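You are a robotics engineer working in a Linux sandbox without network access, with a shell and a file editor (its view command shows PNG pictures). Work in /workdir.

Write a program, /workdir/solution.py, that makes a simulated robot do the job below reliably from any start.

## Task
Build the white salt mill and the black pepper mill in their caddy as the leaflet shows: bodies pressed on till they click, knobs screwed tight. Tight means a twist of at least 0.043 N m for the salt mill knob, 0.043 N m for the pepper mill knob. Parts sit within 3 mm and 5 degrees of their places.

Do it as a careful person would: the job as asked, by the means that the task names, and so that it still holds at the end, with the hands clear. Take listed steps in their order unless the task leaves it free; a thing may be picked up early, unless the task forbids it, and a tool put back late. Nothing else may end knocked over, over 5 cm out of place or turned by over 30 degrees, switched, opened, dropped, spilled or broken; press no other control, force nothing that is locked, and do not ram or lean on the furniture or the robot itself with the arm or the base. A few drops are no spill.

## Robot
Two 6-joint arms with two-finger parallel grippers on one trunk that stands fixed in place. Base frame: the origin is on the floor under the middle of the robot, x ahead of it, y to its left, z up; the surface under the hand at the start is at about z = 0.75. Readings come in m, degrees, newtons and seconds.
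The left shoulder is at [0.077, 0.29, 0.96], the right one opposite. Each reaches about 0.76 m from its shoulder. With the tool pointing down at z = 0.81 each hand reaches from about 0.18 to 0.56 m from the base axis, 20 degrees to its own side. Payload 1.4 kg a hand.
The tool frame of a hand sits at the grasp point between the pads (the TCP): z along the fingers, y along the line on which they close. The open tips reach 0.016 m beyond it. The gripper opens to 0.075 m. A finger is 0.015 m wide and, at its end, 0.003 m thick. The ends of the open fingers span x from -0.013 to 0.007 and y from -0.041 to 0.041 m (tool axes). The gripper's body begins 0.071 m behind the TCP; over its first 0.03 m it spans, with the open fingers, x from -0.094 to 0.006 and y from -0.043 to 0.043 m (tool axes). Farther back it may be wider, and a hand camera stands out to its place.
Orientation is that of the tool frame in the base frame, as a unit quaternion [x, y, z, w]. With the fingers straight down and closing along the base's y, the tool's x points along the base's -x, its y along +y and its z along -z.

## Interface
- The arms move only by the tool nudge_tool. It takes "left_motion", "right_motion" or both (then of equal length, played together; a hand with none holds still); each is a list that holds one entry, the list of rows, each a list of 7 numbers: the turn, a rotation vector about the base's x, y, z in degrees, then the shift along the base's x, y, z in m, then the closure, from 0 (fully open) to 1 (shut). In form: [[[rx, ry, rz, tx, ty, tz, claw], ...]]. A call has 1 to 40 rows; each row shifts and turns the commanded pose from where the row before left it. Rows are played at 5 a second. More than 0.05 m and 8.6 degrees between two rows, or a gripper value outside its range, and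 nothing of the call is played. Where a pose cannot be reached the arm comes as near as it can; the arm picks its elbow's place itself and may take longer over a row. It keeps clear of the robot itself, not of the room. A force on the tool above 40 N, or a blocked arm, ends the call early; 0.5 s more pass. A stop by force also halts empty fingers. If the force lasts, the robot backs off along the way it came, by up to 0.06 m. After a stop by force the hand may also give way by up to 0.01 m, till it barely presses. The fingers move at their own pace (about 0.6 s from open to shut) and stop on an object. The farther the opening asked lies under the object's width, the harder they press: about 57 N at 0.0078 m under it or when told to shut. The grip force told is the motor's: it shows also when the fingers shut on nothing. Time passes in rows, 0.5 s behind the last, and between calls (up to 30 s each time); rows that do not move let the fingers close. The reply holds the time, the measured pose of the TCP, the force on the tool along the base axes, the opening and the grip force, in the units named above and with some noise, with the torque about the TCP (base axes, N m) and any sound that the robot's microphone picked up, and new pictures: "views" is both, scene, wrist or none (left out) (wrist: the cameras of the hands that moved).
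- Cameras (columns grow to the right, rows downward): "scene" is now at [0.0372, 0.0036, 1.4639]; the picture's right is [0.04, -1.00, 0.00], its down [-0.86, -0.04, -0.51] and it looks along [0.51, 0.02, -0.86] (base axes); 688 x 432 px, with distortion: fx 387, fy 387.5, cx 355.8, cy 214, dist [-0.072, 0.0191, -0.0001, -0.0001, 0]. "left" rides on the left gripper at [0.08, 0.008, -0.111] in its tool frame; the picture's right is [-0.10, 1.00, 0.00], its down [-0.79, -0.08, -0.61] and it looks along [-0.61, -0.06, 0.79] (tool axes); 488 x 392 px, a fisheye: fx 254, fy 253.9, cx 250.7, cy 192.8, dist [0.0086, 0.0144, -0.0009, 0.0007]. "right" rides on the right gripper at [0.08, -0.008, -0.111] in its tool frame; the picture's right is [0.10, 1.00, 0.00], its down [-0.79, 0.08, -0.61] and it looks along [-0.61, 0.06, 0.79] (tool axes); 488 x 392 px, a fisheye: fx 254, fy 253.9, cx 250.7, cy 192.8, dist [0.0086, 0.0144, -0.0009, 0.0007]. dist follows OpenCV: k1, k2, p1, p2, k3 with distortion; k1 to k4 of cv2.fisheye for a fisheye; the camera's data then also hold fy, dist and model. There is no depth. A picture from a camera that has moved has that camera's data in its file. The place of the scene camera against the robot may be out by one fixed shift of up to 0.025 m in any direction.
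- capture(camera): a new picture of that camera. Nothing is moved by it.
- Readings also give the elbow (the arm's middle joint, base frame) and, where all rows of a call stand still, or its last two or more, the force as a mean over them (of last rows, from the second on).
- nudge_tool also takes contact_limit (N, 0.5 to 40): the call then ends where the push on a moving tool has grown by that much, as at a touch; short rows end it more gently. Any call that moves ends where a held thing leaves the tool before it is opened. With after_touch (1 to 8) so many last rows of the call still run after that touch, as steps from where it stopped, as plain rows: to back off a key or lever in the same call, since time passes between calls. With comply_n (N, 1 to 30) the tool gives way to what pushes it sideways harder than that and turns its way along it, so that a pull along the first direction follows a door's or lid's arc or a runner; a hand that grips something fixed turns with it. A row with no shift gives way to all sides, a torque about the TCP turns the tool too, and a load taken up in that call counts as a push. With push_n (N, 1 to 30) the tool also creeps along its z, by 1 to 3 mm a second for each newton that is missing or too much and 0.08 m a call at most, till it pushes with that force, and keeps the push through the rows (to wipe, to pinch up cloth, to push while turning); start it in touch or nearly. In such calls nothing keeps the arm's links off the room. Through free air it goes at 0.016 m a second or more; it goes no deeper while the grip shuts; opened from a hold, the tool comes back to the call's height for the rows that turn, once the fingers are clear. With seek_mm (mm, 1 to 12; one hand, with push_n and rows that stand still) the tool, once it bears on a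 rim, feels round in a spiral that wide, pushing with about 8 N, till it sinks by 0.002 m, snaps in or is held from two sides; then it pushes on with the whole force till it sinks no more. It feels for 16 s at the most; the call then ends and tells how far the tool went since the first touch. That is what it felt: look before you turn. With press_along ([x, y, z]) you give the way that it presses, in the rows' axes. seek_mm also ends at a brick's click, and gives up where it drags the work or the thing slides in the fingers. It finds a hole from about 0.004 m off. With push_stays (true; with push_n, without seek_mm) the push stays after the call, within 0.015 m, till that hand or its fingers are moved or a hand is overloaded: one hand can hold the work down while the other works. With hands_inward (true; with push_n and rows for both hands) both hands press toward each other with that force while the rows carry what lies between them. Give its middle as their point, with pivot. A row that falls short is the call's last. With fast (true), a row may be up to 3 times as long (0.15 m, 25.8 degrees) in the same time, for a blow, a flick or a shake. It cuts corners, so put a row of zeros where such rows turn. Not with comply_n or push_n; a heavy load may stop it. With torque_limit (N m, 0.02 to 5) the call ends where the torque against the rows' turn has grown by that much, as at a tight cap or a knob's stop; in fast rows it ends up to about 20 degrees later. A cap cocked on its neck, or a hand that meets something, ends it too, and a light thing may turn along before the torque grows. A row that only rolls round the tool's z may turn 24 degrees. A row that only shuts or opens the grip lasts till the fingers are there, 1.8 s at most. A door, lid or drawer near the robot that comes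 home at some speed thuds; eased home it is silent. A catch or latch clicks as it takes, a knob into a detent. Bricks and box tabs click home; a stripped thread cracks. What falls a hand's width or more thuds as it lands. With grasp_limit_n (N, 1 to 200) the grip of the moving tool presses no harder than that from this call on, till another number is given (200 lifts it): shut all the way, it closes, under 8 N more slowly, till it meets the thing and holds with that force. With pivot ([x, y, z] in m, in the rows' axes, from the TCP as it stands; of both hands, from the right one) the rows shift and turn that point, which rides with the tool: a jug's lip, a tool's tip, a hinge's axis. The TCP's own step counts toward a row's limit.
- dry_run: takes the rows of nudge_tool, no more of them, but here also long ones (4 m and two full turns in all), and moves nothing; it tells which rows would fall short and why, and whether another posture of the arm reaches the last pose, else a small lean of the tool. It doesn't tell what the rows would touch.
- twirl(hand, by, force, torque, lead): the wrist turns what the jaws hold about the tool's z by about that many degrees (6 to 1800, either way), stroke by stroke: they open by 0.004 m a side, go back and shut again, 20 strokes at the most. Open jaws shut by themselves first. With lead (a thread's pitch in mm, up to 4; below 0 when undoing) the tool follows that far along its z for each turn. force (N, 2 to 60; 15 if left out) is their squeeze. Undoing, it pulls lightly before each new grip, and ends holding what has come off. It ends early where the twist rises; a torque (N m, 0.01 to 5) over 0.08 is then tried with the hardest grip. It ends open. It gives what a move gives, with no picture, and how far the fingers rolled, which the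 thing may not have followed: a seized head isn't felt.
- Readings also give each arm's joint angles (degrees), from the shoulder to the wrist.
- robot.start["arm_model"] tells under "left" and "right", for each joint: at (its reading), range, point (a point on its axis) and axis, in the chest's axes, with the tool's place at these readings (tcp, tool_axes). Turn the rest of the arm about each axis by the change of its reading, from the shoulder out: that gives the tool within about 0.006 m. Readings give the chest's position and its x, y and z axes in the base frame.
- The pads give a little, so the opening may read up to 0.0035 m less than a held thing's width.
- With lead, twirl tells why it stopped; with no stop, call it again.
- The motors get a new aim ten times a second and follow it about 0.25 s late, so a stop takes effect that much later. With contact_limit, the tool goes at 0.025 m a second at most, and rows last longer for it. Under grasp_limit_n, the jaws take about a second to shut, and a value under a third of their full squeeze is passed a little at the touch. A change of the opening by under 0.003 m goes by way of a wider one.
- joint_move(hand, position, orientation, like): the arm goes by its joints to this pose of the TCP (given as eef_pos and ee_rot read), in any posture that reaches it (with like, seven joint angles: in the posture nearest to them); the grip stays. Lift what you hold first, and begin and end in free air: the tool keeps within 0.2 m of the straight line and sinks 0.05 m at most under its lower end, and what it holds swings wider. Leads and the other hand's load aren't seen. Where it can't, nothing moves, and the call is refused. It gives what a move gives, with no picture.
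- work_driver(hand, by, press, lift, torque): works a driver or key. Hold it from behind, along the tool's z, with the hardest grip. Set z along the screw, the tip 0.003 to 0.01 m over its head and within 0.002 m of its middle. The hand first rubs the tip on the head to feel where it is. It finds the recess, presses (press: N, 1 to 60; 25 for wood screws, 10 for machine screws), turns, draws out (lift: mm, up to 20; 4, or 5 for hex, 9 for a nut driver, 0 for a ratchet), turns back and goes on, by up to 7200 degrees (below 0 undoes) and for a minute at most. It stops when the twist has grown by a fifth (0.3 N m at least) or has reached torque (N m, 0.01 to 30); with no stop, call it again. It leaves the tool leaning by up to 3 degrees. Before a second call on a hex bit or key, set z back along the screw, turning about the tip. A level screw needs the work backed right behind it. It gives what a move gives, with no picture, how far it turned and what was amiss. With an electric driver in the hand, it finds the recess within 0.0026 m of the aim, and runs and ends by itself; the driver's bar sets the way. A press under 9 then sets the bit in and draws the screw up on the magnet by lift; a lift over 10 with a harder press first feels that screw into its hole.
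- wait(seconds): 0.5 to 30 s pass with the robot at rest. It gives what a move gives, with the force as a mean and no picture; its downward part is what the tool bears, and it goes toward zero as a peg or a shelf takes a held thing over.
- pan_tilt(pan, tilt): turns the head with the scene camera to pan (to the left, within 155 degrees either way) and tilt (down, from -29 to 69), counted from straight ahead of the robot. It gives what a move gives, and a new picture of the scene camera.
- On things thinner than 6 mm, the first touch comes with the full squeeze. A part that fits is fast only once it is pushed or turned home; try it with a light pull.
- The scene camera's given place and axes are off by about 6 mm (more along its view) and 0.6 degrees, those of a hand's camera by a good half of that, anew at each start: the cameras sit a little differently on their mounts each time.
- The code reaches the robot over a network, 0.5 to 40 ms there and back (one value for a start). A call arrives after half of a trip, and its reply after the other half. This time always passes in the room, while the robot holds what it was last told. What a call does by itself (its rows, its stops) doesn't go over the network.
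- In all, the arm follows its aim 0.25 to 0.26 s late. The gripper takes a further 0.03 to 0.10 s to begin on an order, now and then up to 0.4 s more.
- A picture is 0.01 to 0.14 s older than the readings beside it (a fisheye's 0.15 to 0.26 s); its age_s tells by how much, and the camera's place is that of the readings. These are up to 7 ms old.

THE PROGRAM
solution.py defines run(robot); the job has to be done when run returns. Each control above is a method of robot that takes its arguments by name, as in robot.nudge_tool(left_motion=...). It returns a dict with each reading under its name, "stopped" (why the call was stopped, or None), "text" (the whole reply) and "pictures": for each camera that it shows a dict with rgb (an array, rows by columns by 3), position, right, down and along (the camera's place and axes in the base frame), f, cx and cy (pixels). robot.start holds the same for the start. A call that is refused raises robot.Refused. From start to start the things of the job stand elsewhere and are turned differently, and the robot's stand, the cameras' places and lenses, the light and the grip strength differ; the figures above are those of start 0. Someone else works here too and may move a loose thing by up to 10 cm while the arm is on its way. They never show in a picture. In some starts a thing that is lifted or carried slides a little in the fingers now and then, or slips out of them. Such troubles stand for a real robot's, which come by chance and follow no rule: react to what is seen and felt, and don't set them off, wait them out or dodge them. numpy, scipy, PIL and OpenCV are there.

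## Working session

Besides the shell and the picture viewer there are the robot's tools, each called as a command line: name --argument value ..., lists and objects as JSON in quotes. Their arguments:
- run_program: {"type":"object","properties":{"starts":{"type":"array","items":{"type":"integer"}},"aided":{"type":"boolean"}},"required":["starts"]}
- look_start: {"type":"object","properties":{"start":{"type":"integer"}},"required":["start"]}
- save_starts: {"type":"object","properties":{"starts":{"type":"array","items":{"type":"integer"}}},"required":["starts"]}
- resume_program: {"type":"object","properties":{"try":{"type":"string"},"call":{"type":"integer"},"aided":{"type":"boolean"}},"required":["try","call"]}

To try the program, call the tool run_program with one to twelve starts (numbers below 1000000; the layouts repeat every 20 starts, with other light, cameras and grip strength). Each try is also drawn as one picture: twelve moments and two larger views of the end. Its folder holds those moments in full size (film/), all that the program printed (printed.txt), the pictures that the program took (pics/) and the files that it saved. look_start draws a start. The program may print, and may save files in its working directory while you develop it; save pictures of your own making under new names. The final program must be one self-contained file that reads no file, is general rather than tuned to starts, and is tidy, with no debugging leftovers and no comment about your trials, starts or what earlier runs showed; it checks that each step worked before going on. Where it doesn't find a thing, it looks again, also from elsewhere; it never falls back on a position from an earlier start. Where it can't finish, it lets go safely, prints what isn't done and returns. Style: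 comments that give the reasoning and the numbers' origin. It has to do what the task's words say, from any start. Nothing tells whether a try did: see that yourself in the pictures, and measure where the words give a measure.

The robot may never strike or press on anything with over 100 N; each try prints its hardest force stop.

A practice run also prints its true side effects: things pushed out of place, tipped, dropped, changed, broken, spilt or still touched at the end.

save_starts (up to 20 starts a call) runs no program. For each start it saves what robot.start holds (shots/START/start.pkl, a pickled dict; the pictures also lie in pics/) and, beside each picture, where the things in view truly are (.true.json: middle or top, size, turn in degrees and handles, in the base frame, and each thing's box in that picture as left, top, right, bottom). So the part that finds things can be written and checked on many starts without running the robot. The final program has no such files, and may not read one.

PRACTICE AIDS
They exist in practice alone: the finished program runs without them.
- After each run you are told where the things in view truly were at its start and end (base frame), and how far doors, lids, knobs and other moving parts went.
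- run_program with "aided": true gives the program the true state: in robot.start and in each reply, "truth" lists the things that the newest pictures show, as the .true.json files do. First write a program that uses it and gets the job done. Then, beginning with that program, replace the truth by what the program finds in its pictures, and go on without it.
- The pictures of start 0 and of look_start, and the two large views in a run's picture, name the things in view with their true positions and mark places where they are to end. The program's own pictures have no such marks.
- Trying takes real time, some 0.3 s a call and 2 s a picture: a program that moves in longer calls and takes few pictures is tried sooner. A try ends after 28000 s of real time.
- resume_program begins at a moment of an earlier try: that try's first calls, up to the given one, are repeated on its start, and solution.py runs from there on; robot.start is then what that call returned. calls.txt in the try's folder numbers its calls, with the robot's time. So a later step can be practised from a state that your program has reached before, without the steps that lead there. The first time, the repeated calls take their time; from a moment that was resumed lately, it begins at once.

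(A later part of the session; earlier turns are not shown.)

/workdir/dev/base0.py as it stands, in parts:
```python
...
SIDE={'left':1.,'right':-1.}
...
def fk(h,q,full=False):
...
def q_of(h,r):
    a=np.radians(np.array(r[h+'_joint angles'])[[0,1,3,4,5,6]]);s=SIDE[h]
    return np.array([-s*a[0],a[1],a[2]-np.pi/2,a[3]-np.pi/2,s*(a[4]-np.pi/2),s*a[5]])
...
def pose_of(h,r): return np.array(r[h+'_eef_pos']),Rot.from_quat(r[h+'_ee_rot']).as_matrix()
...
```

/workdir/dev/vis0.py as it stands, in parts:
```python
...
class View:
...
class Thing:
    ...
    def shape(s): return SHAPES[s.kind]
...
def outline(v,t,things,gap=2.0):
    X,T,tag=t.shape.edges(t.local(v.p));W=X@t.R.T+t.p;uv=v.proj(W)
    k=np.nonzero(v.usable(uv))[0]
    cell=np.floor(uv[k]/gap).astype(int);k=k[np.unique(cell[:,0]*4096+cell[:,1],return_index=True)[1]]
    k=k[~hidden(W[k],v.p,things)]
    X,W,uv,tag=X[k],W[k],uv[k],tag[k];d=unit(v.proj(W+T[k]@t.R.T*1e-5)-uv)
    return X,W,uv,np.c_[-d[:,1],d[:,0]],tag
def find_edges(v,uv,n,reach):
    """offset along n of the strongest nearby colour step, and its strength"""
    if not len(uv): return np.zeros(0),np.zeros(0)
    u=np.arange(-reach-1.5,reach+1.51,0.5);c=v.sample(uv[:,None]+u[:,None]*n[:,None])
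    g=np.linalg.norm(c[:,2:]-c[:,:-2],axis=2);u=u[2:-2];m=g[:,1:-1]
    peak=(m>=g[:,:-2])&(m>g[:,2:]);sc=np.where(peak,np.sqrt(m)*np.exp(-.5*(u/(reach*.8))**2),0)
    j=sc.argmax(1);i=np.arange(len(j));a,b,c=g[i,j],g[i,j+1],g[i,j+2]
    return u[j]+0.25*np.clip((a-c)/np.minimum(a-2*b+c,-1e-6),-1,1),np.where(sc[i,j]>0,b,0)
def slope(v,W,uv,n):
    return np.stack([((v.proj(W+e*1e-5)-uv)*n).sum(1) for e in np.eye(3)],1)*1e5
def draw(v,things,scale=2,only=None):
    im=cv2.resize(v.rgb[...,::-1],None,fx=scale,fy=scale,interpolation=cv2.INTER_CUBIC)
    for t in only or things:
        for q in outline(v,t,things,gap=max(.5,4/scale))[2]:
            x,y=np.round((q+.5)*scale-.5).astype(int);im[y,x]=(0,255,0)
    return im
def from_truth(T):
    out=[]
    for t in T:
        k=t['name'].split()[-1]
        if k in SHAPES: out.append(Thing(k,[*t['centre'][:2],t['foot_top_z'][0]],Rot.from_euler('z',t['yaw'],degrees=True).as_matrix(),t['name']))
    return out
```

View /workdir/tmp/grip_left.png

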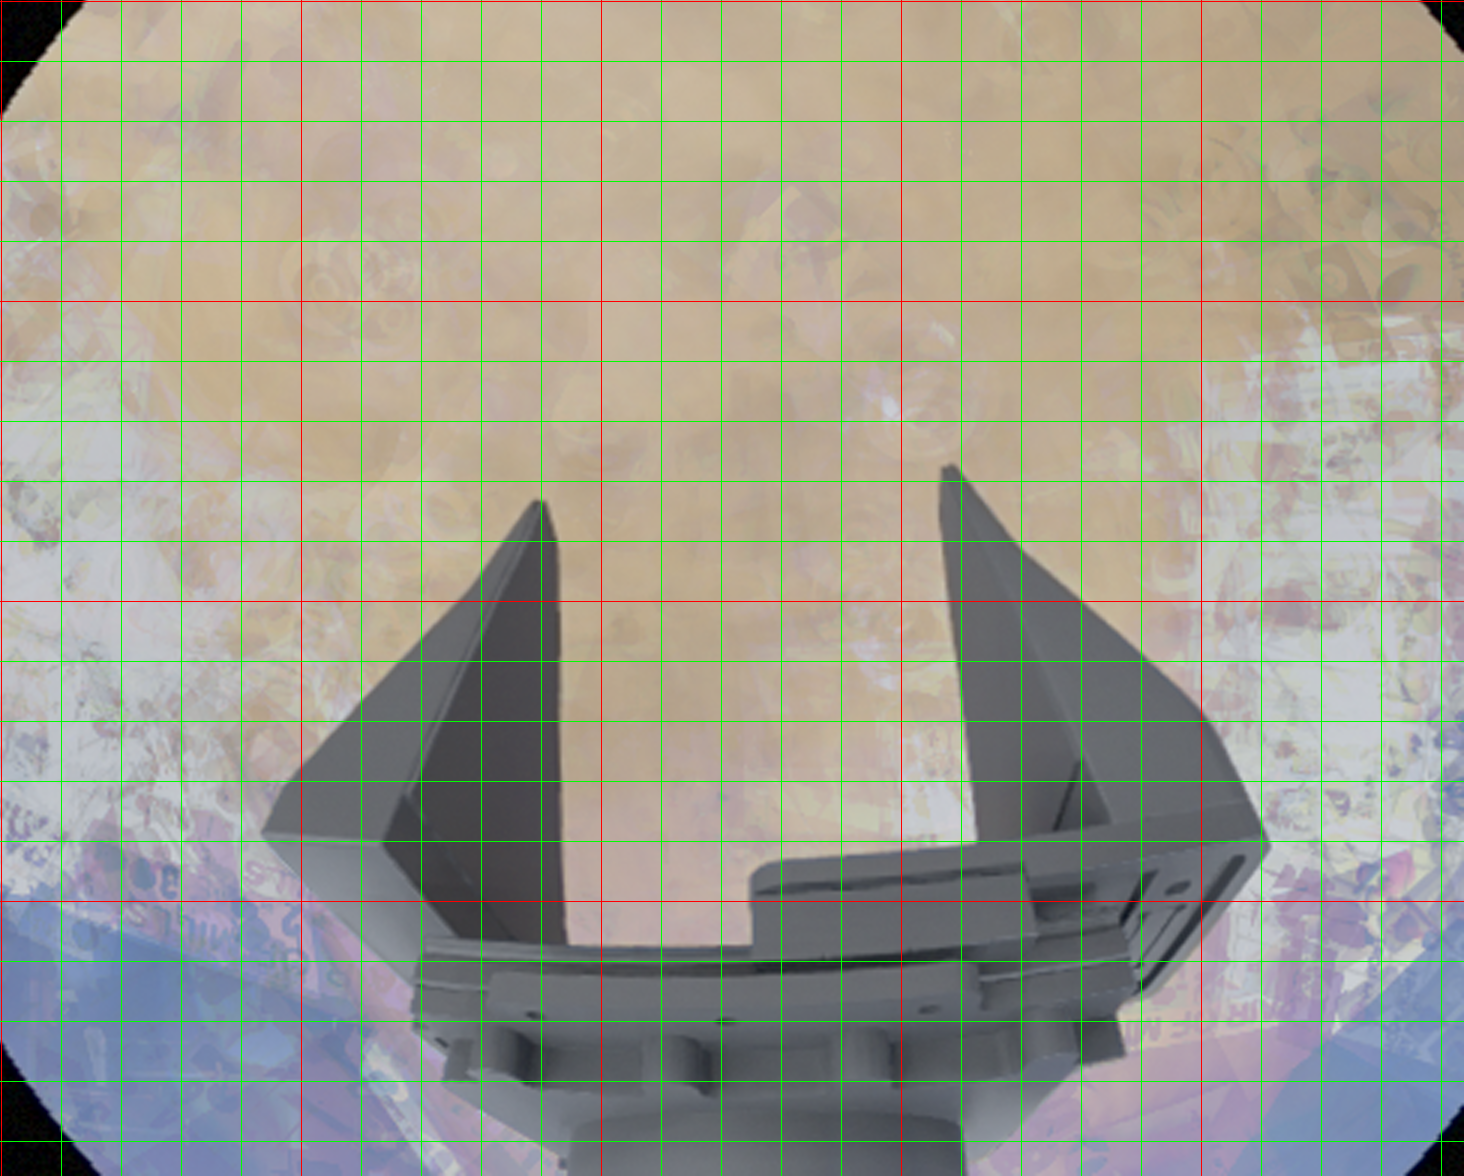

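```bash
cd /workdir; cat > tmp/cal1.py <<'E'
import sys;sys.path.insert(0,'dev')
from base0 import *
from vis0 import *
import json
np.set_printoptions(precision=2)
def gripmask(I):
    m=(np.percentile(I.max(-1),70,axis=0)<75);m[340:]=True
    m=cv2.morphologyEx(m.astype(np.uint8),cv2.MORPH_OPEN,np.ones((2,2)))
    return cv2.dilate(m,np.ones((9,9)))==0
def fitcam(v,things,reaches=(12,8,5,3,2,1.5,1.5),piv=None):
    for reach in reaches:
        J=[];r=[];w=[]
        for t in things:
            if t.kind in('shaft','spring'): continue
            X,W,uv,n,tag=outline(v,t,things)
            if len(X)<5: continue
            d,s=find_edges(v,uv,n,reach);g=slope(v,W,uv,n)
            J.append(-np.c_[g,np.cross(W-piv,g)]);r.append(d);w.append(np.minimum(s/15,1)**2)
        if not J: return 0,0,None
        J,r,w=np.vstack(J),np.concatenate(r),np.concatenate(w);x=np.zeros(6)
        for k in range(8):
            ww=w/(1+((r-J@x)/(reach*.25))**2)
            H=J.T@(J*ww[:,None])+np.diag([1/.01**2]*3+[1/.05**2]*3)*reach**2;x=np.linalg.solve(H,J.T@(ww*r))
        dR=Rot.from_rotvec(x[3:]).as_matrix();v.p=piv+x[:3]+dR@(v.p-piv);v.R=dR@v.R
    e=r-J@x
    return np.mean((abs(e)<.6)*w),len(e),H
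if __name__=='__main__':
  out=[]
  for st in(3,4,12):
    L=pickle.load(open(f'runs/003_start{st}/log.pkl','rb'))
    T={}
    for hh,p,R,r in L:
        for t in r.get('truth',[]): T[(t['name'],tuple(t['centre']))]=t
    things=from_truth(T.values())
    for h in SIDE:
        rs=[r for hh,p,R,r in L if hh==h and h in r.get('pictures',{})]
        free=gripmask(np.array([r['pictures'][h]['rgb'] for r in rs]));good=[];ims=[]
        for r in rs:
            P,R=pose_of(h,r);best=None
            cands=[np.median(good,0)] if good else []
            cands+=[np.r_[0,0,0,np.radians([a,b,c])] for a,b,c in([(0,0,0)]+[(a,b,c) for a in(-2,2) for b in(-2.5,2.5) for c in(-3,3)])]
            for c in cands:
                v=View(r['pictures'][h]);v.free=free;p0,R0=v.p.copy(),v.R.copy()
                dR=Rot.from_rotvec(R@c[3:]).as_matrix();v.p=P+R@c[:3]+dR@(v.p-P);v.R=dR@v.R
                s,n,H=fitcam(v,things,piv=P)
                if best is None or s>best[0]: best=(s,n,v,H)
                if s>.4: break
            s,n,v,H=best;dR=v.R@R0.T;dp=v.p+dR@(P-p0)-P;rv=Rot.from_matrix(dR).as_rotvec()
            if s>.33: good.append(np.r_[R.T@dp,R.T@rv])
            print(st,h,'%.2f'%s,n,np.degrees(q_of(h,r)).round(0),'w',dp*1000,np.degrees(rv),'tool',R.T@dp*1000,np.degrees(R.T@rv),flush=True)
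            out.append(dict(st=st,h=h,s=s,n=n,r=r,p=v.p,R=v.R,H=H,free=free,things=things));ims.append(draw(v,things))
        cv2.imwrite(f'tmp/fit_{st}_{h}.png',np.vstack([np.hstack(ims[i:i+2]) for i in(0,6)]))
  pickle.dump(out,open('tmp/cal1.pkl','wb'))
E
time python3 tmp/cal1.py
```

```text
3 left 0.67 823 [ -42.   35.  -24.  -15.   12. -118.] w [-0.17 -6.12 -1.23] [-0.31 -1.36 -1.21] tool [-2.55  5.68  0.5 ] [-1.01  1.2   0.98]
3 left 0.67 700 [ -29.   52.  -53.   -3.   17. -110.] w [-1.39 -8.27 -0.39] [-0.04 -1.6  -1.89] tool [-6.32  5.26 -1.71] [-1.59  1.23  1.45]
3 left 0.77 239 [ -8.  51. -47.  -3.  17. -94.] w [-7.99 -3.94  8.33] [ 1.33 -4.32 -1.24] tool [-3.04 -7.41 -9.21] [-4.08  2.31 -0.08]
3 left 0.70 172 [-13.  44. -30. -11.  30. -93.] w [-10.36  -3.91   6.74] [ 1.3  -4.28 -1.04] tool [-2.75 -9.41 -8.48] [-3.7   2.48 -1.11]
3 left 0.79 136 [-13.  44. -29. -11.  31. -92.] w [-7.14 -0.81  0.67] [ 0.39 -3.34 -1.07] tool [-2.25 -6.71 -1.38] [-3.17  1.34 -0.76]
3 left 0.72 191 [-14.  42. -30. -12.  29. -93.] w [-10.53  -0.93   0.79] [-0.46 -4.28 -1.3 ] tool [-3.13 -9.89 -2.21] [-4.33  0.79 -0.96]
3 left 0.60 653 [-13.  58. -64.  -1.  -4. -71.] w [ 4.34 -2.85  5.01] [ 0.35 -2.39 -1.59] tool [-3.77  4.42 -4.29] [-2.23 -0.03  1.84]
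3 left 0.67 849 [-13.  32. -20. -28.  -4. -34.] w [-0.18  0.44  0.02] [ 0.58 -2.08 -1.15] tool [ 0.43  0.17 -0.13] [-1.57 -1.09  1.53]
3 left 0.67 704 [-20.  20.  -4. -25.  -0. -25.] w [ 0.59 -1.01 -1.28] [ 0.1  -1.9  -1.33] tool [-0.93 -0.37  1.42] [-1.22 -1.34  1.45]
3 left 0.67 378 [  9.  53. -51.  -2.   1.  -3.] w [-2.41  1.2   0.17] [ 0.4  -1.59 -1.38] tool [ 2.28  1.44 -0.16] [-0.22 -1.66  1.33]
3 left 0.69 1095 [-16.  44. -33.  -8.   1.  -4.] w [-0.32  0.1  -3.79] [-0.14 -1.77 -1.42] tool [ 0.1  -0.08  3.8 ] [-0.58 -1.73  1.36]
3 left 0.68 1070 [-22.  49. -45.  -3.   1.  -0.] w [ 1.46  4.33 -0.7 ] [-0.39 -2.33 -1.16] tool [0.23 4.55 0.8 ] [-0.51 -2.34  1.1 ]
3 left 0.70 1183 [-16.  47. -43.  -3.   1.   0.] w [-1.06 -4.77 -5.69] [-0.02 -1.46 -2.07] tool [-0.41 -5.01  5.56] [-0.42 -1.47  2.03]
3 left 0.71 1089 [-14.  48. -43.  -3.   1.   2.] w [-1.23 -1.65 -3.23] [ 0.17 -1.82 -1.71] tool [ 0.75 -1.94  3.22] [-0.61 -1.77  1.66]
3 left 0.69 1117 [-14.  47. -42.  -3.   1.   1.] w [-0.77  1.1  -3.38] [ 0.16 -1.75 -1.34] tool [0.94 0.85 3.41] [-0.58 -1.69  1.31]
3 left 0.69 1126 [-15.  45. -42.  -5.   0.   1.] w [-0.82 -1.35 -2.57] [ 0.04 -1.85 -1.69] tool [ 0.56 -1.51  2.55] [-0.43 -1.78  1.7 ]
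3 left 0.71 753 [ -1.  35.  -6. -36. -36.  28.] w [-3.58 -1.23 -2.59] [ 0.51 -2.68 -1.51] tool [3.27 2.01 2.51] [ 0.24 -1.26  2.84]
3 left 0.18 1095 [-20.  70. -72.  -2. -33.  26.] w [2.89 1.26 6.68] [-3.02 -4.03  0.89] tool [-1.64 -2.79 -6.64] [ 3.26 -3.48  1.84]
3 left 0.60 1091 [-20.  69. -73.  -2. -33.  27.] w [ 4.76 -3.04  4.08] [-0.56 -4.25 -1.25] tool [-4.01 -5.24 -2.25] [ 0.5  -2.83  3.42]
3 left 0.59 1107 [-20.  69. -71.  -4. -33.  27.] w [-2.14 -2.97 -2.26] [-0.   -2.78 -1.58] tool [ 1.88 -1.    3.74] [-0.12 -1.49  2.82]
3 right 0.62 455 [  31.   46.  -33.  -23.   32. -106.] w [ 2.1   3.09 -2.04] [-1.87 -0.62  0.38] tool [0.8  2.88 3.02] [ 0.19 -1.97 -0.36]
3 right 0.67 739 [-34.  -4.  32. -26.  26. -88.] w [ 2.53  2.38 -2.96] [-1.03  0.88  1.27] tool [1.7  0.91 4.14] [ 0.74 -1.35 -1.04]
3 right 0.55 674 [ 17.  18.  17. -31.  35. -84.] w [ 0.22  2.04 -2.64] [-1.68 -0.93  0.78] tool [-0.01  0.96  3.2 ] [ 0.23 -1.91 -0.77]
3 right 0.55 769 [ 12.  17.  15. -22.  26. -71.] w [-1.27  4.03 -2.8 ] [-1.63 -1.23  1.21] tool [2.4  0.9  4.37] [ 0.29 -2.05 -1.17]
3 right 0.56 770 [ 12.  17.  15. -21.  26. -70.] w [-1.24  2.55 -2.29] [-1.29 -0.91  1.46] tool [1.44 0.24 3.34] [ 0.52 -1.6  -1.33]
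3 right 0.55 854 [ 11.  15.  13. -22.  25. -71.] w [-0.05  1.77 -2.06] [-1.59 -1.35  0.9 ] tool [0.53 0.76 2.55] [ 0.03 -2.02 -1.03]
3 right 0.57 481 [ 35.  40. -30. -39.  -6. -10.] w [-4.91 -1.38 -3.97] [-1.24 -0.81  0.47] tool [6.36 0.72 0.88] [ 1.03 -0.24 -1.14]
3 right 0.61 764 [ 44.  48. -47. -14.  -3.  -8.] w [-4.04 -1.12 -1.81] [-1.42 -1.16  0.63] tool [4.23 1.47 0.87] [ 1.65 -0.12 -1.02]
3 right 0.59 876 [ -7.   8.  15. -28.  -1.   1.] w [-2.46  2.8  -0.12] [-1.04  0.46  1.23] tool [ 2.77  2.49 -0.17] [ 0.98  0.31 -1.33]
3 right 0.55 1051 [-11.   2.  21. -44.   5.  14.] w [-3.91  3.23 -1.69] [-1.07  0.55  0.79] tool [4.05 3.49 0.19] [ 0.68  0.61 -1.12]
3 right 0.61 750 [ 28.  32. -25. -23.   5.  17.] w [-3.23  0.37 -1.41] [-1.8  -0.21  0.54] tool [2.33 2.56 0.73] [ 1.18  1.13 -0.94]
3 right 0.60 1153 [ -6.  20.  -6. -20.   4.  29.] w [-3.55  2.87 -0.79] [-0.86  0.42  1.21] tool [2.19 4.04 0.58] [ 0.48  0.74 -1.27]
3 right 0.55 1058 [ 21.  14.  -1. -22.   9.  43.] w [-2.7  -3.45 -0.01] [-1.7  -0.06  0.78] tool [ 4.14  1.   -1.  ] [ 0.56  1.52 -0.94]
3 right 0.52 625 [ 24.  10.   9. -23.  18.  75.] w [-1.47 -4.17 -0.2 ] [-2.23 -0.61  0.99] tool [ 3.73  2.14 -1.04] [-0.09  2.31 -1.  ]
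3 right 0.53 623 [ 24.  10.  10. -23.  19.  76.] w [-2.44 -2.27 -1.07] [-2.09 -0.75  1.52] tool [2.06 2.79 0.49] [-0.15  2.23 -1.5 ]
3 right 0.52 615 [ 24.   9.   9. -24.  18.  75.] w [-1.96 -4.07 -0.19] [-2.19 -0.85  1.1 ] tool [ 3.52  2.62 -1.09] [ 0.07  2.27 -1.25]
3 right 0.62 729 [ 43.  24. -12. -11.  -9.  86.] w [ 0.9  -1.66  2.92] [-1.75 -0.8   0.83] tool [ 2.28  0.31 -2.61] [-0.33  1.86 -0.91]
3 right 0.62 935 [ 30.  34. -22. -15. -26.  97.] w [-1.41  2.04  4.1 ] [-1.8  -0.07  1.  ] tool [-0.42 -0.04 -4.77] [-0.47  1.51 -1.33]
3 right 0.59 819 [ 32.  33.  -6. -30. -34.  98.] w [-0.83  0.05  3.75] [-1.77 -0.15  0.58] tool [ 1.67  0.71 -3.39] [-0.51  1.49 -1.01]
3 right 0.66 615 [ 29.  30.  -3. -35. -42. 104.] w [-2.06  2.79  4.3 ] [-1.78  0.03  0.76] tool [ 0.36 -0.11 -5.51] [-0.35  1.36 -1.33]
4 left 0.62 802 [ -52.   27.  -12.  -17.   11. -104.] w [-12.25  -9.85  -2.29] [-3.78 -1.83  4.72] tool [-15.37   3.98  -0.57] [-3.25  0.14 -5.42]
4 left 0.67 958 [-36.  35. -26. -12.  16. -98.] w [-10.01  -9.63  -2.59] [-3.6  -3.29  4.26] tool [-14.06  -0.43  -1.38] [-3.49 -0.2  -5.45]
4 left 0.59 593 [-14.  31. -15. -14.  16. -86.] w [-4.78 -4.13 -4.98] [-2.17 -4.92  4.35] tool [-6.05 -3.97  3.52] [-3.8  -1.45 -5.59]
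4 left 0.57 415 [-19.  28.  -7. -16.  28. -83.] w [-6.47 -1.91 -5.87] [-2.78 -5.5   4.39] tool [-5.76 -5.76  3.7 ] [-3.17 -1.6  -6.68]
4 left 0.57 403 [-19.  28.  -6. -17.  30. -82.] w [-6.42 -1.57 -6.18] [-2.63 -5.68  4.35] tool [-5.67 -5.77  4.05] [-3.13 -1.5  -6.78]
4 left 0.59 450 [-20.  27.  -7. -18.  29. -83.] w [-6.51 -3.93 -5.33] [-3.12 -5.64  4.04] tool [-7.13 -5.6   2.02] [-3.48 -1.68 -6.55]
4 left 0.61 855 [-17.  36. -26. -21. -15. -55.] w [-3.07 -8.57  2.48] [-1.76 -2.24  3.98] tool [-7.76 -5.36 -0.08] [-2.81 -2.3  -3.28]
4 left 0.63 1192 [-21.  13.   5. -45.  -8. -14.] w [-0.4  -6.42  6.04] [-3.71 -2.22  3.74] tool [-5.99 -5.38 -3.61] [-0.33 -4.04 -4.03]
4 left 0.62 1202 [-30.   3.  13. -37.  -2.  -4.] w [-1.4  -9.1   3.45] [-4.11 -2.3   3.97] tool [-4.99 -8.3  -1.69] [ 0.49 -4.27 -4.42]
4 left 0.37 601 [  6.  22.  -3. -30.   3.  17.] w [13.16 -8.22  7.36] [ 3.01 -0.26  7.44] tool [-10.15 -12.78  -5.36] [-4.1  -1.47 -6.75]
4 left 0.61 1202 [-22.  22.  -2. -28.   3.  18.] w [ 2.36 -5.37 -1.08] [-2.7  -3.78  4.57] tool [-2.51 -5.2   1.48] [ 1.72 -3.95 -4.88]
4 left 0.61 1018 [-47.  47. -45. -11.   7.  40.] w [ -3.94 -11.24  -4.26] [-3.99 -2.44  4.43] tool [  3.38 -11.57   3.8 ] [ 2.77 -2.94 -5.02]
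4 left 0.66 816 [-20.  -6.  20. -24.  13.  51.] w [ 1.47 -3.92  2.47] [-2.81 -4.69  4.08] tool [ 0.18 -4.07 -2.65] [ 3.61 -2.39 -5.27]
4 left 0.39 518 [  5.   0.  15. -18.   4.  54.] w [ 4.42 13.04  3.01] [-0.12 -4.17  2.25] tool [-13.67   2.89  -1.84] [ 3.43 -2.04 -2.55]
4 left 0.41 511 [  5.   2.  15. -17.   4.  55.] w [-0.46  5.97  4.41] [ 1.13 -4.35  4.11] tool [-5.19  3.55 -3.97] [ 2.94 -3.01 -4.41]
4 left 0.37 519 [  5.   0.  14. -18.   3.  54.] w [ 3.25 14.85  3.61] [-0.41 -4.18  1.49] tool [-14.66   4.75  -2.61] [ 3.68 -1.83 -1.74]
4 left 0.61 528 [ 25.   5.  30. -24. -31.  69.] w [-0.89 12.39 -6.52] [ 1.13 -1.65  3.65] tool [-13.95  -0.51  -1.33] [ 3.47 -0.94 -2.09]
4 left 0.56 854 [-18.  13.  16. -28. -29.  90.] w [ 0.52 -2.05  0.41] [ 0.49 -1.24  4.2 ] tool [ 1.75 -1.14  0.51] [ 2.96 -0.82 -3.16]
4 left 0.67 850 [-40.  46. -42.  -7. -16. 101.] w [-6.86 -4.52 -4.09] [-1.72 -2.51  4.56] tool [5.84 3.83 5.95] [ 4.21  0.21 -3.51]
4 left 0.69 792 [-29.  46. -39. -11. -22. 102.] w [-7.3  -3.53 -2.88] [-0.96 -2.45  4.27] tool [4.06 5.82 4.87] [ 4.08  0.16 -2.91]
4 right 0.71 791 [  31.   46.  -31.  -25.   33. -108.] w [-5.23  0.1   5.89] [-0.26 -2.03 -0.62] tool [ 4.61 -4.99 -3.99] [-1.9  -0.81 -0.55]
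4 right 0.66 266 [-35.  -4.  32. -28.  27. -88.] w [-5.21 -1.76 11.18] [-2.14 -0.86 -0.21] tool [  1.26  -3.4  -11.92] [-1.77 -1.33 -0.68]
4 right 0.62 939 [ 17.  18.  17. -31.  35. -85.] w [-4.89 -2.98  3.5 ] [-0.2  -2.19 -0.56] tool [ 1.16 -5.68 -3.37] [-1.94 -0.97 -0.68]
4 right 0.67 1055 [ 12.  16.  15. -22.  26. -72.] w [-4.   -1.31  1.96] [-0.04 -2.48 -0.28] tool [ 1.55 -4.17 -1.32] [-2.05 -1.21 -0.74]
4 right 0.65 1034 [ 12.  16.  15. -21.  26. -71.] w [-4.55 -1.43  1.58] [-0.13 -2.41 -0.19] tool [ 1.51 -4.72 -0.83] [-1.91 -1.27 -0.77]
4 right 0.66 1072 [ 11.  15.  15. -23.  26. -71.] w [-3.42 -2.54  2.64] [-0.2  -2.63 -0.62] tool [ 0.64 -4.14 -2.76] [-2.26 -1.42 -0.47]
4 right 0.64 842 [ 35.  41. -32. -37.  -5. -11.] w [-5.62  0.73  6.95] [ 0.75 -1.59 -0.91] tool [ 0.88  2.99 -8.41] [ 0.38 -1.77  0.8 ]
4 right 0.61 897 [ 44.  50. -51. -11.  -2.  -8.] w [-5.78  0.98  4.56] [ 0.93 -2.27 -0.78] tool [ 3.09  4.14 -5.34] [ 0.71 -2.39  0.65]
4 right 0.63 693 [ -7.   9.  14. -27.  -1.  -0.] w [-5.38 -1.3   4.98] [-0.85 -2.54 -0.64] tool [ 4.81 -2.02 -5.31] [ 0.56 -2.62  0.63]
4 right 0.63 672 [-11.   3.  20. -42.   5.  14.] w [-7.52 -1.95  6.45] [-0.69 -2.43 -0.76] tool [ 4.96 -1.55 -8.66] [ 1.04 -2.39  0.44]
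4 right 0.58 980 [ 28.  33. -27. -22.   5.  16.] w [-5.21 -0.78  6.31] [ 0.64 -2.36 -0.79] tool [ 2.21  3.18 -7.25] [ 1.39 -2.13  0.39]
4 right 0.66 831 [ -6.  21.  -6. -20.   3.  28.] w [-4.41 -1.65  6.22] [-0.58 -2.54 -0.57] tool [ 4.02  0.23 -6.67] [ 1.57 -2.12  0.39]
4 right 0.61 921 [ 22.  15.  -2. -21.   9.  42.] w [-2.64 -1.07  6.11] [ 0.13 -2.43 -0.8 ] tool [ 0.72  1.99 -6.4 ] [ 2.26 -1.16  0.3 ]
4 right 0.59 762 [ 24.  10.   9. -23.  18.  74.] w [-3.81 -1.98  5.13] [ 0.31 -2.63 -1.26] tool [-0.27  4.15 -5.24] [2.9  0.08 0.39]
4 right 0.63 810 [ 25.  10.  10. -23.  18.  74.] w [-4.15 -0.37  3.95] [ 0.49 -2.58 -0.82] tool [-1.54  4.29 -3.48] [ 2.75 -0.07 -0.05]
4 right 0.62 772 [ 24.   9.   9. -24.  17.  74.] w [-3.71 -2.43  5.66] [ 0.51 -2.79 -1.24] tool [-0.13  3.87 -6.05] [ 3.08 -0.01  0.28]
4 right 0.64 1106 [ 44.  24. -12. -12. -10.  84.] w [-3.07  4.77  5.9 ] [ 1.37 -2.23 -0.75] tool [-4.55 -0.61 -6.77] [2.44 0.32 1.18]
4 right 0.72 548 [ 30.  34. -20. -16. -27.  96.] w [-3.31  6.84  7.33] [ 0.77 -1.99 -0.18] tool [-3.38 -1.24 -9.92] [1.76 0.54 1.09]
4 right 0.75 282 [ 32.  33.  -6. -31. -35.  97.] w [-3.62  5.87  8.28] [ 0.63 -1.88 -0.6 ] tool [ -0.79  -0.61 -10.73] [1.17 0.65 1.58]
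4 right 0.78 247 [ 30.  31.  -3. -35. -43. 103.] w [ 2.7  10.08 12.7 ] [ 0.27  0.24 -0.21] tool [  4.39  -8.18 -13.57] [-0.15 -0.37  0.14]
12 left 0.58 879 [ -52.   27.  -13.  -17.   10. -104.] w [ 1.69  5.09 -6.64] [ 2.03  1.71 -2.68] tool [ 2.33 -3.94  7.2 ] [ 2.02 -0.73  3.11]
12 left 0.62 794 [-36.  36. -26. -12.  16. -99.] w [ 0.38  0.15 -3.31] [ 1.54  2.42 -3.01] tool [-0.57  0.11  3.29] [ 1.84 -0.66  3.67]
12 left 0.51 364 [-13.  31. -15. -14.  16. -86.] w [ 2.77 -1.23 -2.54] [-0.34  3.25 -2.93] tool [-1.44  2.98  2.17] [ 2.2  -0.8   3.71]
12 left 0.60 269 [-19.  29.  -7. -16.  29. -83.] w [-0.    3.07 -4.95] [-0.21  2.93 -2.39] tool [ 0.21 -0.55  5.79] [ 1.29 -0.79  3.47]
12 left 0.63 274 [-19.  29.  -7. -16.  30. -82.] w [ 0.27  3.41 -4.63] [-0.29  3.   -2.28] tool [ 0.62 -0.29  5.71] [ 1.34 -0.83  3.44]
12 left 0.54 289 [-19.  27.  -7. -17.  29. -83.] w [ 3.15 -2.69 -3.15] [ 0.39  3.31 -2.46] tool [-3.23  3.6   1.93] [ 1.73 -0.43  3.74]
12 left 0.53 852 [-17.  36. -27. -20. -15. -55.] w [-0.61  1.85 -0.05] [ 0.63  0.71 -2.84] tool [ 1.87 -0.05 -0.57] [1.37 0.81 2.54]
12 left 0.54 1173 [-21.  13.   4. -45.  -8. -15.] w [-0.69  5.7  -3.98] [ 1.43  0.91 -2.96] tool [5.38 4.16 1.6 ] [0.87 1.62 2.87]
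12 left 0.53 1034 [-31.   3.  13. -37.  -2.  -4.] w [ 0.68  6.62 -3.34] [ 1.51  1.22 -3.13] tool [4.16 5.86 1.96] [0.6  1.87 3.12]
12 left 0.59 649 [  6.  22.  -4. -29.   3.  17.] w [-3.   -2.02  1.19] [-0.78  1.69 -3.27] tool [ 3.25 -0.71 -1.85] [0.7  1.89 3.18]
12 left 0.54 1092 [-22.  22.  -3. -28.   2.  18.] w [-0.92  5.45 -1.  ] [ 0.58  1.71 -2.99] tool [1.39 5.39 0.76] [-0.01  1.77  3.01]
12 left 0.55 1190 [-48.  47. -44. -11.   7.  40.] w [ 1.5  10.82 -4.74] [ 1.9   1.39 -3.07] tool [ 0.74 11.    4.51] [-1.08  1.66  3.33]
12 left 0.54 813 [-20.  -5.  19. -23.  13.  51.] w [-4.8   1.25 -1.61] [ 0.51  2.14 -3.21] tool [3.7  3.62 0.69] [-0.66  1.49  3.53]
12 left 0.59 536 [  5.   0.  16. -18.   4.  54.] w [-4.1  -2.46  2.73] [-0.94  1.48 -3.18] tool [ 3.98  2.24 -3.07] [-0.51  1.57  3.23]
12 left 0.59 505 [  5.   1.  15. -17.   4.  55.] w [-3.6  -0.24  2.51] [-1.31  1.75 -2.77] tool [ 1.86  3.08 -2.53] [-0.68  1.91  2.89]
12 left 0.64 561 [  4.   0.  14. -18.   3.  54.] w [-4.5  -3.16  2.31] [-1.07  1.37 -3.19] tool [ 4.84  2.14 -2.76] [-0.35  1.7   3.2 ]
12 left 0.57 543 [ 24.   6.  30. -24. -32.  69.] w [ 0.35 -3.61  3.98] [-1.38 -1.37 -2.27] tool [ 5.22  0.05 -1.34] [-0.23  1.53  2.56]
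12 left 0.58 755 [-18.  13.  16. -29. -30.  90.] w [-0.53  4.05 -1.71] [-0.47 -0.31 -2.35] tool [-4.05  1.76 -0.32] [-0.78  0.33  2.27]
12 left 0.65 990 [-40.  45. -42.  -8. -16. 102.] w [-0.55  8.52 -4.7 ] [ 0.87  0.42 -2.71] tool [-8.2   4.7   2.38] [-1.53 -0.51  2.39]
12 left 0.59 784 [-29.  46. -39. -11. -22. 102.] w [-2.97  6.58 -3.08] [ 0.13  0.17 -2.94] tool [-6.06  4.93  0.77] [-1.33 -0.05  2.63]
12 right 0.50 693 [  31.   45.  -31.  -25.   33. -108.] w [  7.9  -15.6   -0.56] [-2.49  4.67 -3.58] tool [-14.53   3.24  -9.2 ] [ 2.27 -1.13  5.86]
12 right 0.41 291 [-35.  -4.  32. -26.  27. -88.] w [ 6.98 11.03 10.9 ] [-2.86  4.08 -1.43] tool [16.57 -0.28 -3.78] [ 0.99 -4.59  2.2 ]
12 right 0.63 1009 [ 17.  17.  18. -32.  35. -85.] w [ 6.02 -5.52 -0.02] [-4.94  5.   -3.33] tool [-5.96  3.66 -4.21] [ 3.33 -2.8   6.44]
12 right 0.63 1091 [ 12.  16.  15. -22.  26. -71.] w [ 4.24 -1.41  0.57] [-4.9   4.26 -3.14] tool [-2.58  3.07 -2.07] [ 3.87 -2.26  5.65]
12 right 0.65 1097 [ 12.  16.  15. -21.  26. -71.] w [ 3.67 -2.05  0.86] [-4.92  4.18 -2.96] tool [-2.71  2.19 -2.52] [ 3.88 -2.17  5.54]
12 right 0.66 1124 [ 11.  15.  14. -22.  25. -71.] w [ 4.18 -2.73  1.67] [-4.77  4.02 -3.7 ] tool [-3.24  2.43 -3.36] [ 3.62 -2.4   5.81]
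12 right 0.69 860 [ 35.  40. -32. -37.  -5. -11.] w [-6.96 -9.33 -2.8 ] [-2.32  2.31 -5.53] tool [10.15 -5.83 -2.53] [3.76 2.95 4.3 ]
12 right 0.32 984 [ 44.  49. -49. -13.  -2.  -9.] w [-0.19 -5.04  7.73] [-3.06  2.3  -4.23] tool [ 1.32 -4.01 -8.21] [2.06 3.65 3.88]
12 right 0.42 822 [ -8.   9.  14. -27.  -0.  -0.] w [-2.45  7.71 -4.42] [-1.98  2.01 -3.59] tool [3.77 7.34 4.11] [2.48 1.75 3.4 ]
12 right 0.59 856 [-11.   3.  20. -42.   5.  14.] w [-8.68  3.19  0.57] [-0.62  4.11 -5.37] tool [ 7.79  3.62 -3.47] [2.24 4.14 4.89]
12 right 0.65 935 [ 28.  33. -27. -22.   5.  16.] w [ -6.91 -11.17   2.93] [-3.82  2.34 -5.26] tool [11.35 -3.06 -6.54] [2.56 4.33 4.73]
12 right 0.41 1010 [ -6.  21.  -6. -19.   3.  28.] w [-8.03  1.77  5.65] [-2.46  2.78 -4.03] tool [ 6.17  4.8  -6.2 ] [1.58 3.46 3.94]
12 right 0.26 887 [ 22.  15.  -2. -21.   9.  42.] w [-2.   -5.73 -5.43] [-3.8   1.07 -2.95] tool [ 7.07 -0.72  3.98] [1.31 3.86 2.77]
12 right 0.16 1035 [ 24.  10.   9. -23.  17.  74.] w [2.78 2.77 2.47] [-4.04  3.28 -2.73] tool [-2.98 -3.12 -1.69] [-2.81  3.45  3.83]
12 right 0.17 1040 [ 25.  11.  10. -23.  18.  75.] w [ 5.06  2.58 11.08] [-5.51  3.75 -2.58] tool [ -5.13  -5.03 -10.18] [-3.56  4.66  4.1 ]
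12 right 0.16 1006 [ 24.   9.   9. -24.  17.  74.] w [6.84 2.28 7.11] [-4.64  3.76 -2.77] tool [-3.35 -7.3  -6.16] [-3.34  4.08  3.93]
12 right 0.15 1211 [ 44.  24. -12. -12. -10.  84.] w [ 4.05 -1.42 -6.43] [-0.84 -2.5  -3.04] tool [ 2.47 -2.21  6.98] [0.92 2.25 3.21]
12 right 0.52 598 [ 30.  34. -21. -16. -27.  96.] w [ 4.34 -7.63 11.47] [-2.99 -0.68 -3.61] tool [12.99  0.93 -6.24] [-2.7   2.82  2.68]
12 right 0.55 523 [ 32.  33.  -5. -31. -35.  97.] w [ 0.63 -7.53 12.13] [-2.7  -2.56 -3.43] tool [12.16  4.32 -6.13] [-1.74  3.65  3.05]
12 right 0.45 196 [ 30.  31.  -4. -34. -43. 102.] w [  4.75 -18.07   9.01] [ 1.58 -2.1  -0.84] tool [18.5   7.74  5.31] [1.34 0.06 2.41]
real	1m30.759s
user	1m30.422s
sys	0m0.710s
```

View /workdir/tmp/fit_12_left.png

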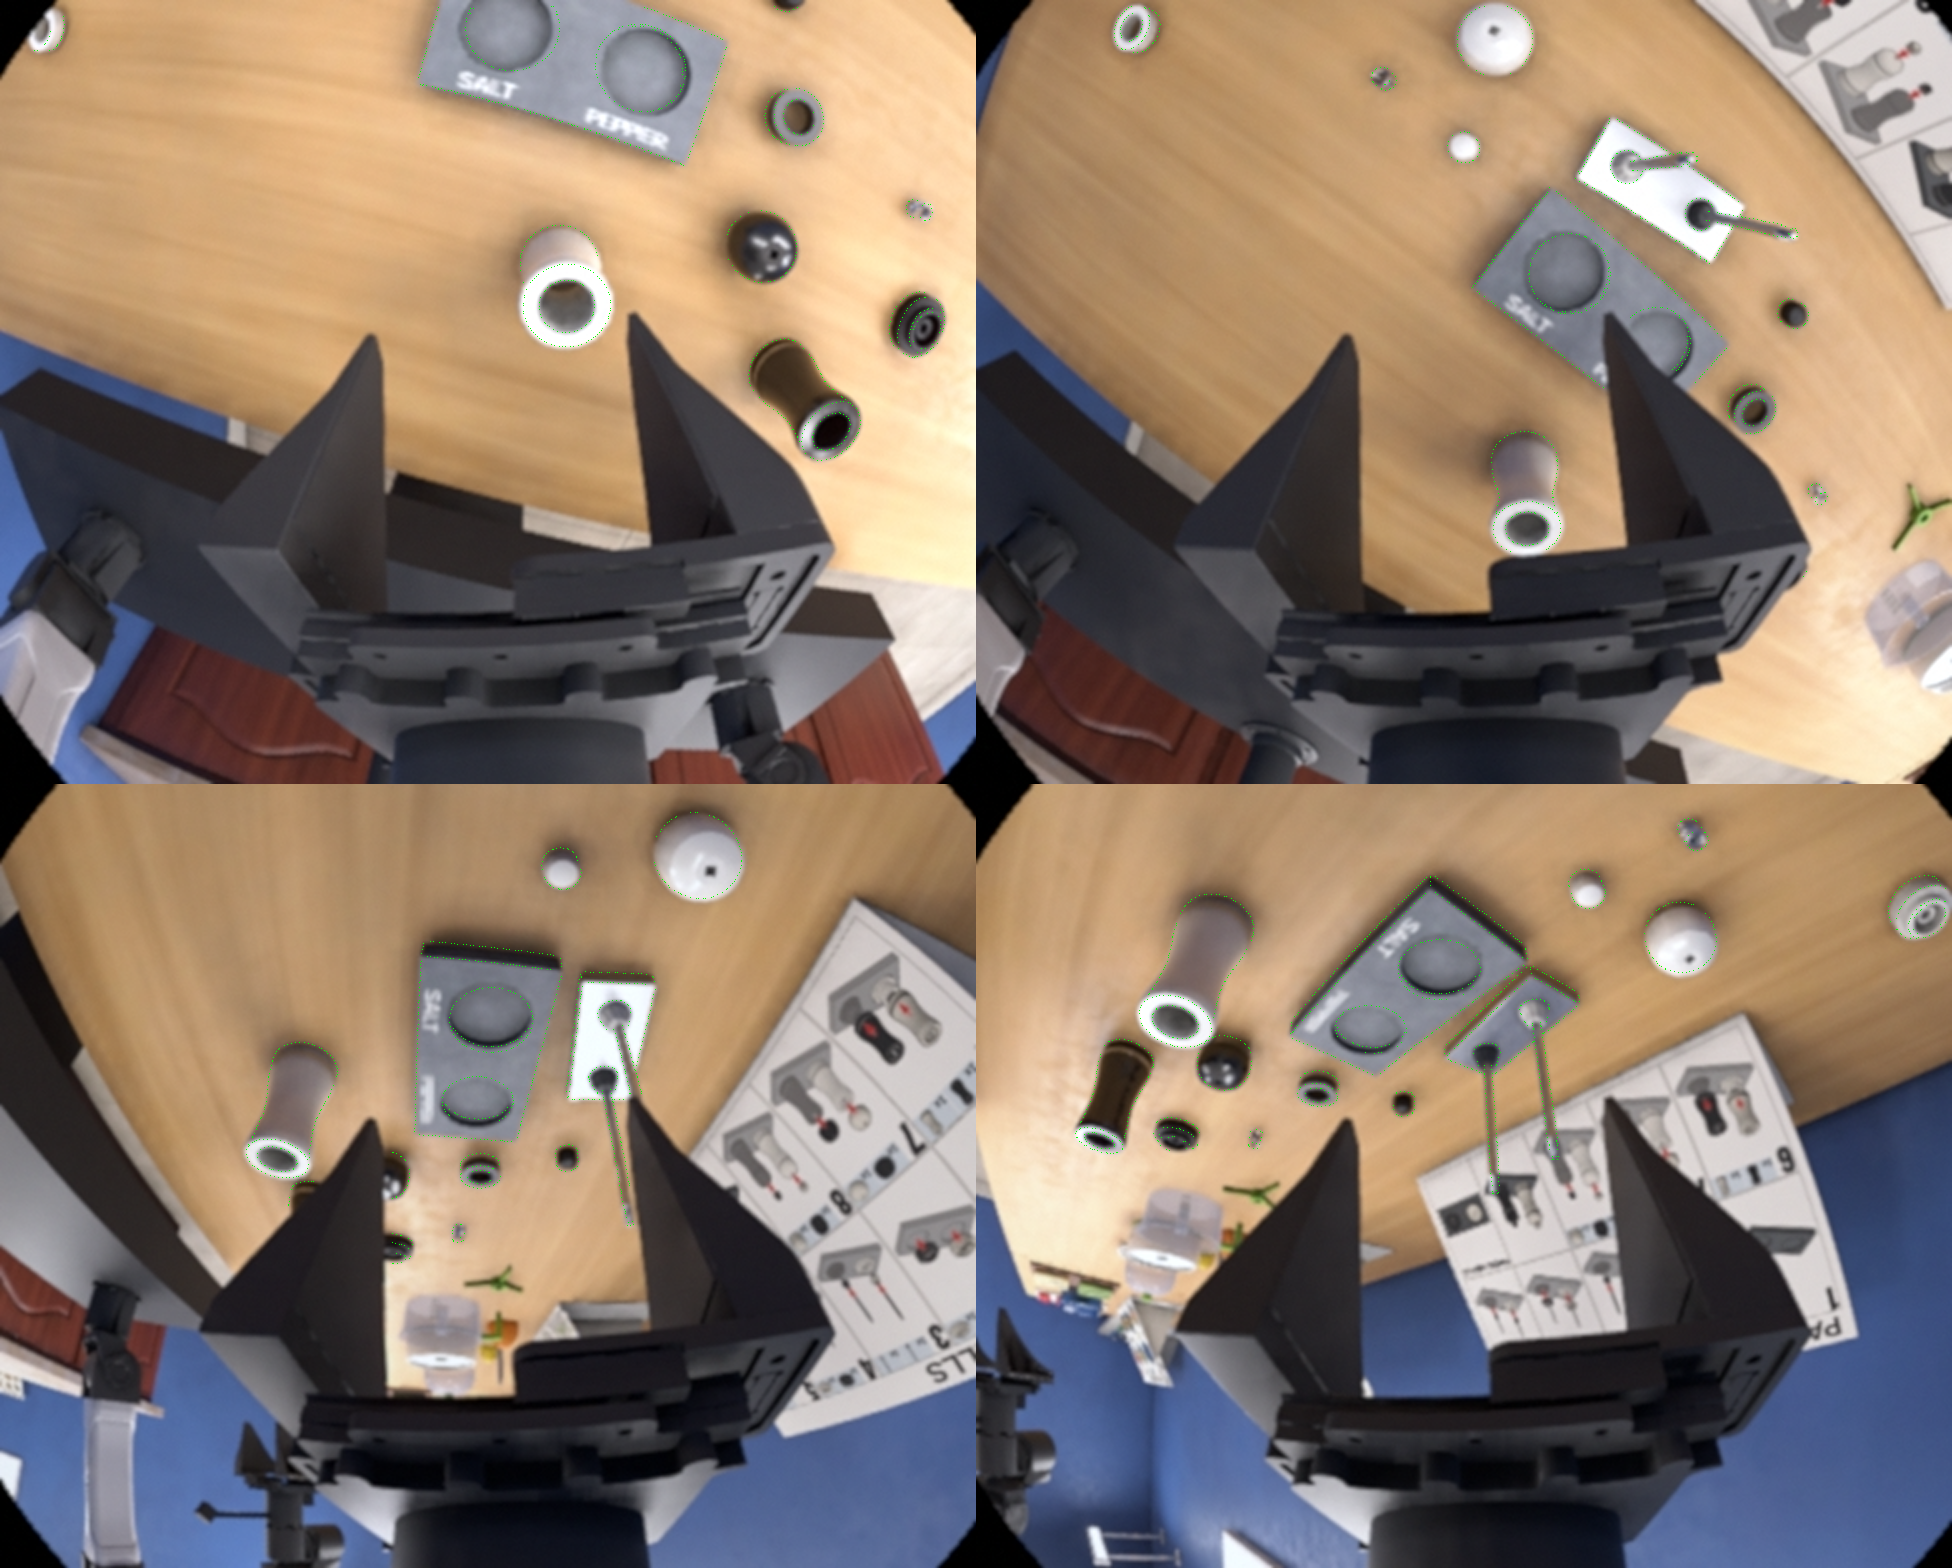

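```bash
cd /workdir; cat > tmp/cal2.py <<'E'
import sys;sys.path.insert(0,'dev')
from base0 import *
from vis0 import *
np.set_printoptions(precision=2,linewidth=220)
D=pickle.load(open('tmp/cal1.pkl','rb'))
def grav(h,q):
    p,R,P,A=fk(h,q,True)
    # lumped masses
    M=[(1,(P[1]+P[2])/2,1.4),(2,P[2],0.0),(2,(P[2]+P[3])/2,1.0),(3,(P[3]+P[4])/2,.45),(4,P[4]+R[:,2]*.03,.35),(5,P[4]+R[:,2]*.08+R[:,0]*.01,.7)]
    return np.array([sum(np.cross(c-P[j],[0,0,-9.81*m])@A[j] for k,c,m in M if k>=j) for j in range(6)])
for st in(3,4,12):
  L=pickle.load(open(f'runs/003_start{st}/log.pkl','rb'))
  for h in SIDE:
    # backlash state from the history of readings
    hist={};b=np.zeros(6);qp=None
    for hh,p,R,r in L:
        q=q_of(h,r)
        if qp is not None: b=np.clip(b+(q-qp)/np.radians(.3),-1,1)
        qp=q;hist[r['time']]=b.copy()
    d=[x for x in D if x['st']==st and x['h']==h and x['s']>.5 and x['n']>400]
    rows=[]
    for x in d:
        r=x['r'];P,R=pose_of(h,r);v=View(r['pictures'][h]);dR=x['R']@v.R.T
        y=np.r_[x['p']+dR@(P-v.p)-P,Rot.from_matrix(dR).as_rotvec()]
        q=q_of(h,r);_,_,PP,A=fk(h,q,True);J=np.vstack([np.cross(A,P-PP).T,A.T]);g=grav(h,q)
        mount=np.block([[R,np.zeros((3,3))],[np.zeros((3,3)),R]])
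        C=np.linalg.inv(x['H'])*.3**2*8+np.diag([3e-4]*3+[1e-3]*3)**2
        rows.append((y,J,g,mount,hist[r['time']],np.linalg.cholesky(np.linalg.inv(C)).T,q,P))
    base=lambda P:np.block([[np.eye(3),-np.cross(np.eye(3),P-[.06,.3*SIDE[h],.96])],[np.zeros((3,3)),np.eye(3)]])
    for name in('off+mount','+grav','+grav+back','+grav+back+sg','+grav+back+base','+grav+back+sin'):
        A=[];Y=[];A0=[]
        for y,J,g,m,b,W,q,P in rows:
            cols=[J*np.radians(2),m*np.r_[[.003]*3,np.radians([1.]*3)]];sc=[2]*6+[3]*3+[1]*3
            if 'grav' in name: cols.append((J*g*np.radians([.2,.2,.2,1,1,1])));sc+=[.2,.2,.2,1,1,1]
            if 'back' in name: cols.append(J*b*np.radians(.3));sc+=[.3]*6
            if 'sg' in name: cols.append(J*np.tanh(g/.1)*np.radians(.3));sc+=[.3]*6
            if 'base' in name: cols.append(base(P)*np.r_[[.003]*3,np.radians([.5]*3)]);sc+=[3]*3+[.5]*3
            if 'sin' in name: cols.append(J*(q-np.radians([0,25,0,-25,0,0]))*np.radians(.5));sc+=[.5]*6
            a=np.hstack(cols);A0.append(a);A.append(W@a);Y.append(W@y)
        A,Y=np.vstack(A),np.concatenate(Y);x=np.linalg.solve(A.T@A+np.eye(A.shape[1]),A.T@Y)
        e=np.array([r[0]-a@x for r,a in zip(rows,A0)])
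        print(st,h,len(d),name.ljust(17),'chi %.2f'%np.sqrt(np.mean((Y-A@x)**2)),'rms',e[:,:3].std(0)*1000,np.degrees(e[:,3:].std(0)))
        if name in('+grav+back','+grav+back+sin'): print('      ',*(x*sc).reshape(-1,6))
E
python3 tmp/cal2.py
```

```text
Traceback (most recent call last):
  File "/workdir/tmp/cal2.py", line 17, in <module>
    q=q_of(h,r)
  File "/workdir/dev/base0.py", line 21, in q_of
    a=np.radians(np.array(r[h+'_joint angles'])[[0,1,3,4,5,6]]);s=SIDE[h]
                          ~^^^^^^^^^^^^^^^^^^^
KeyError: 'left_joint angles'
```

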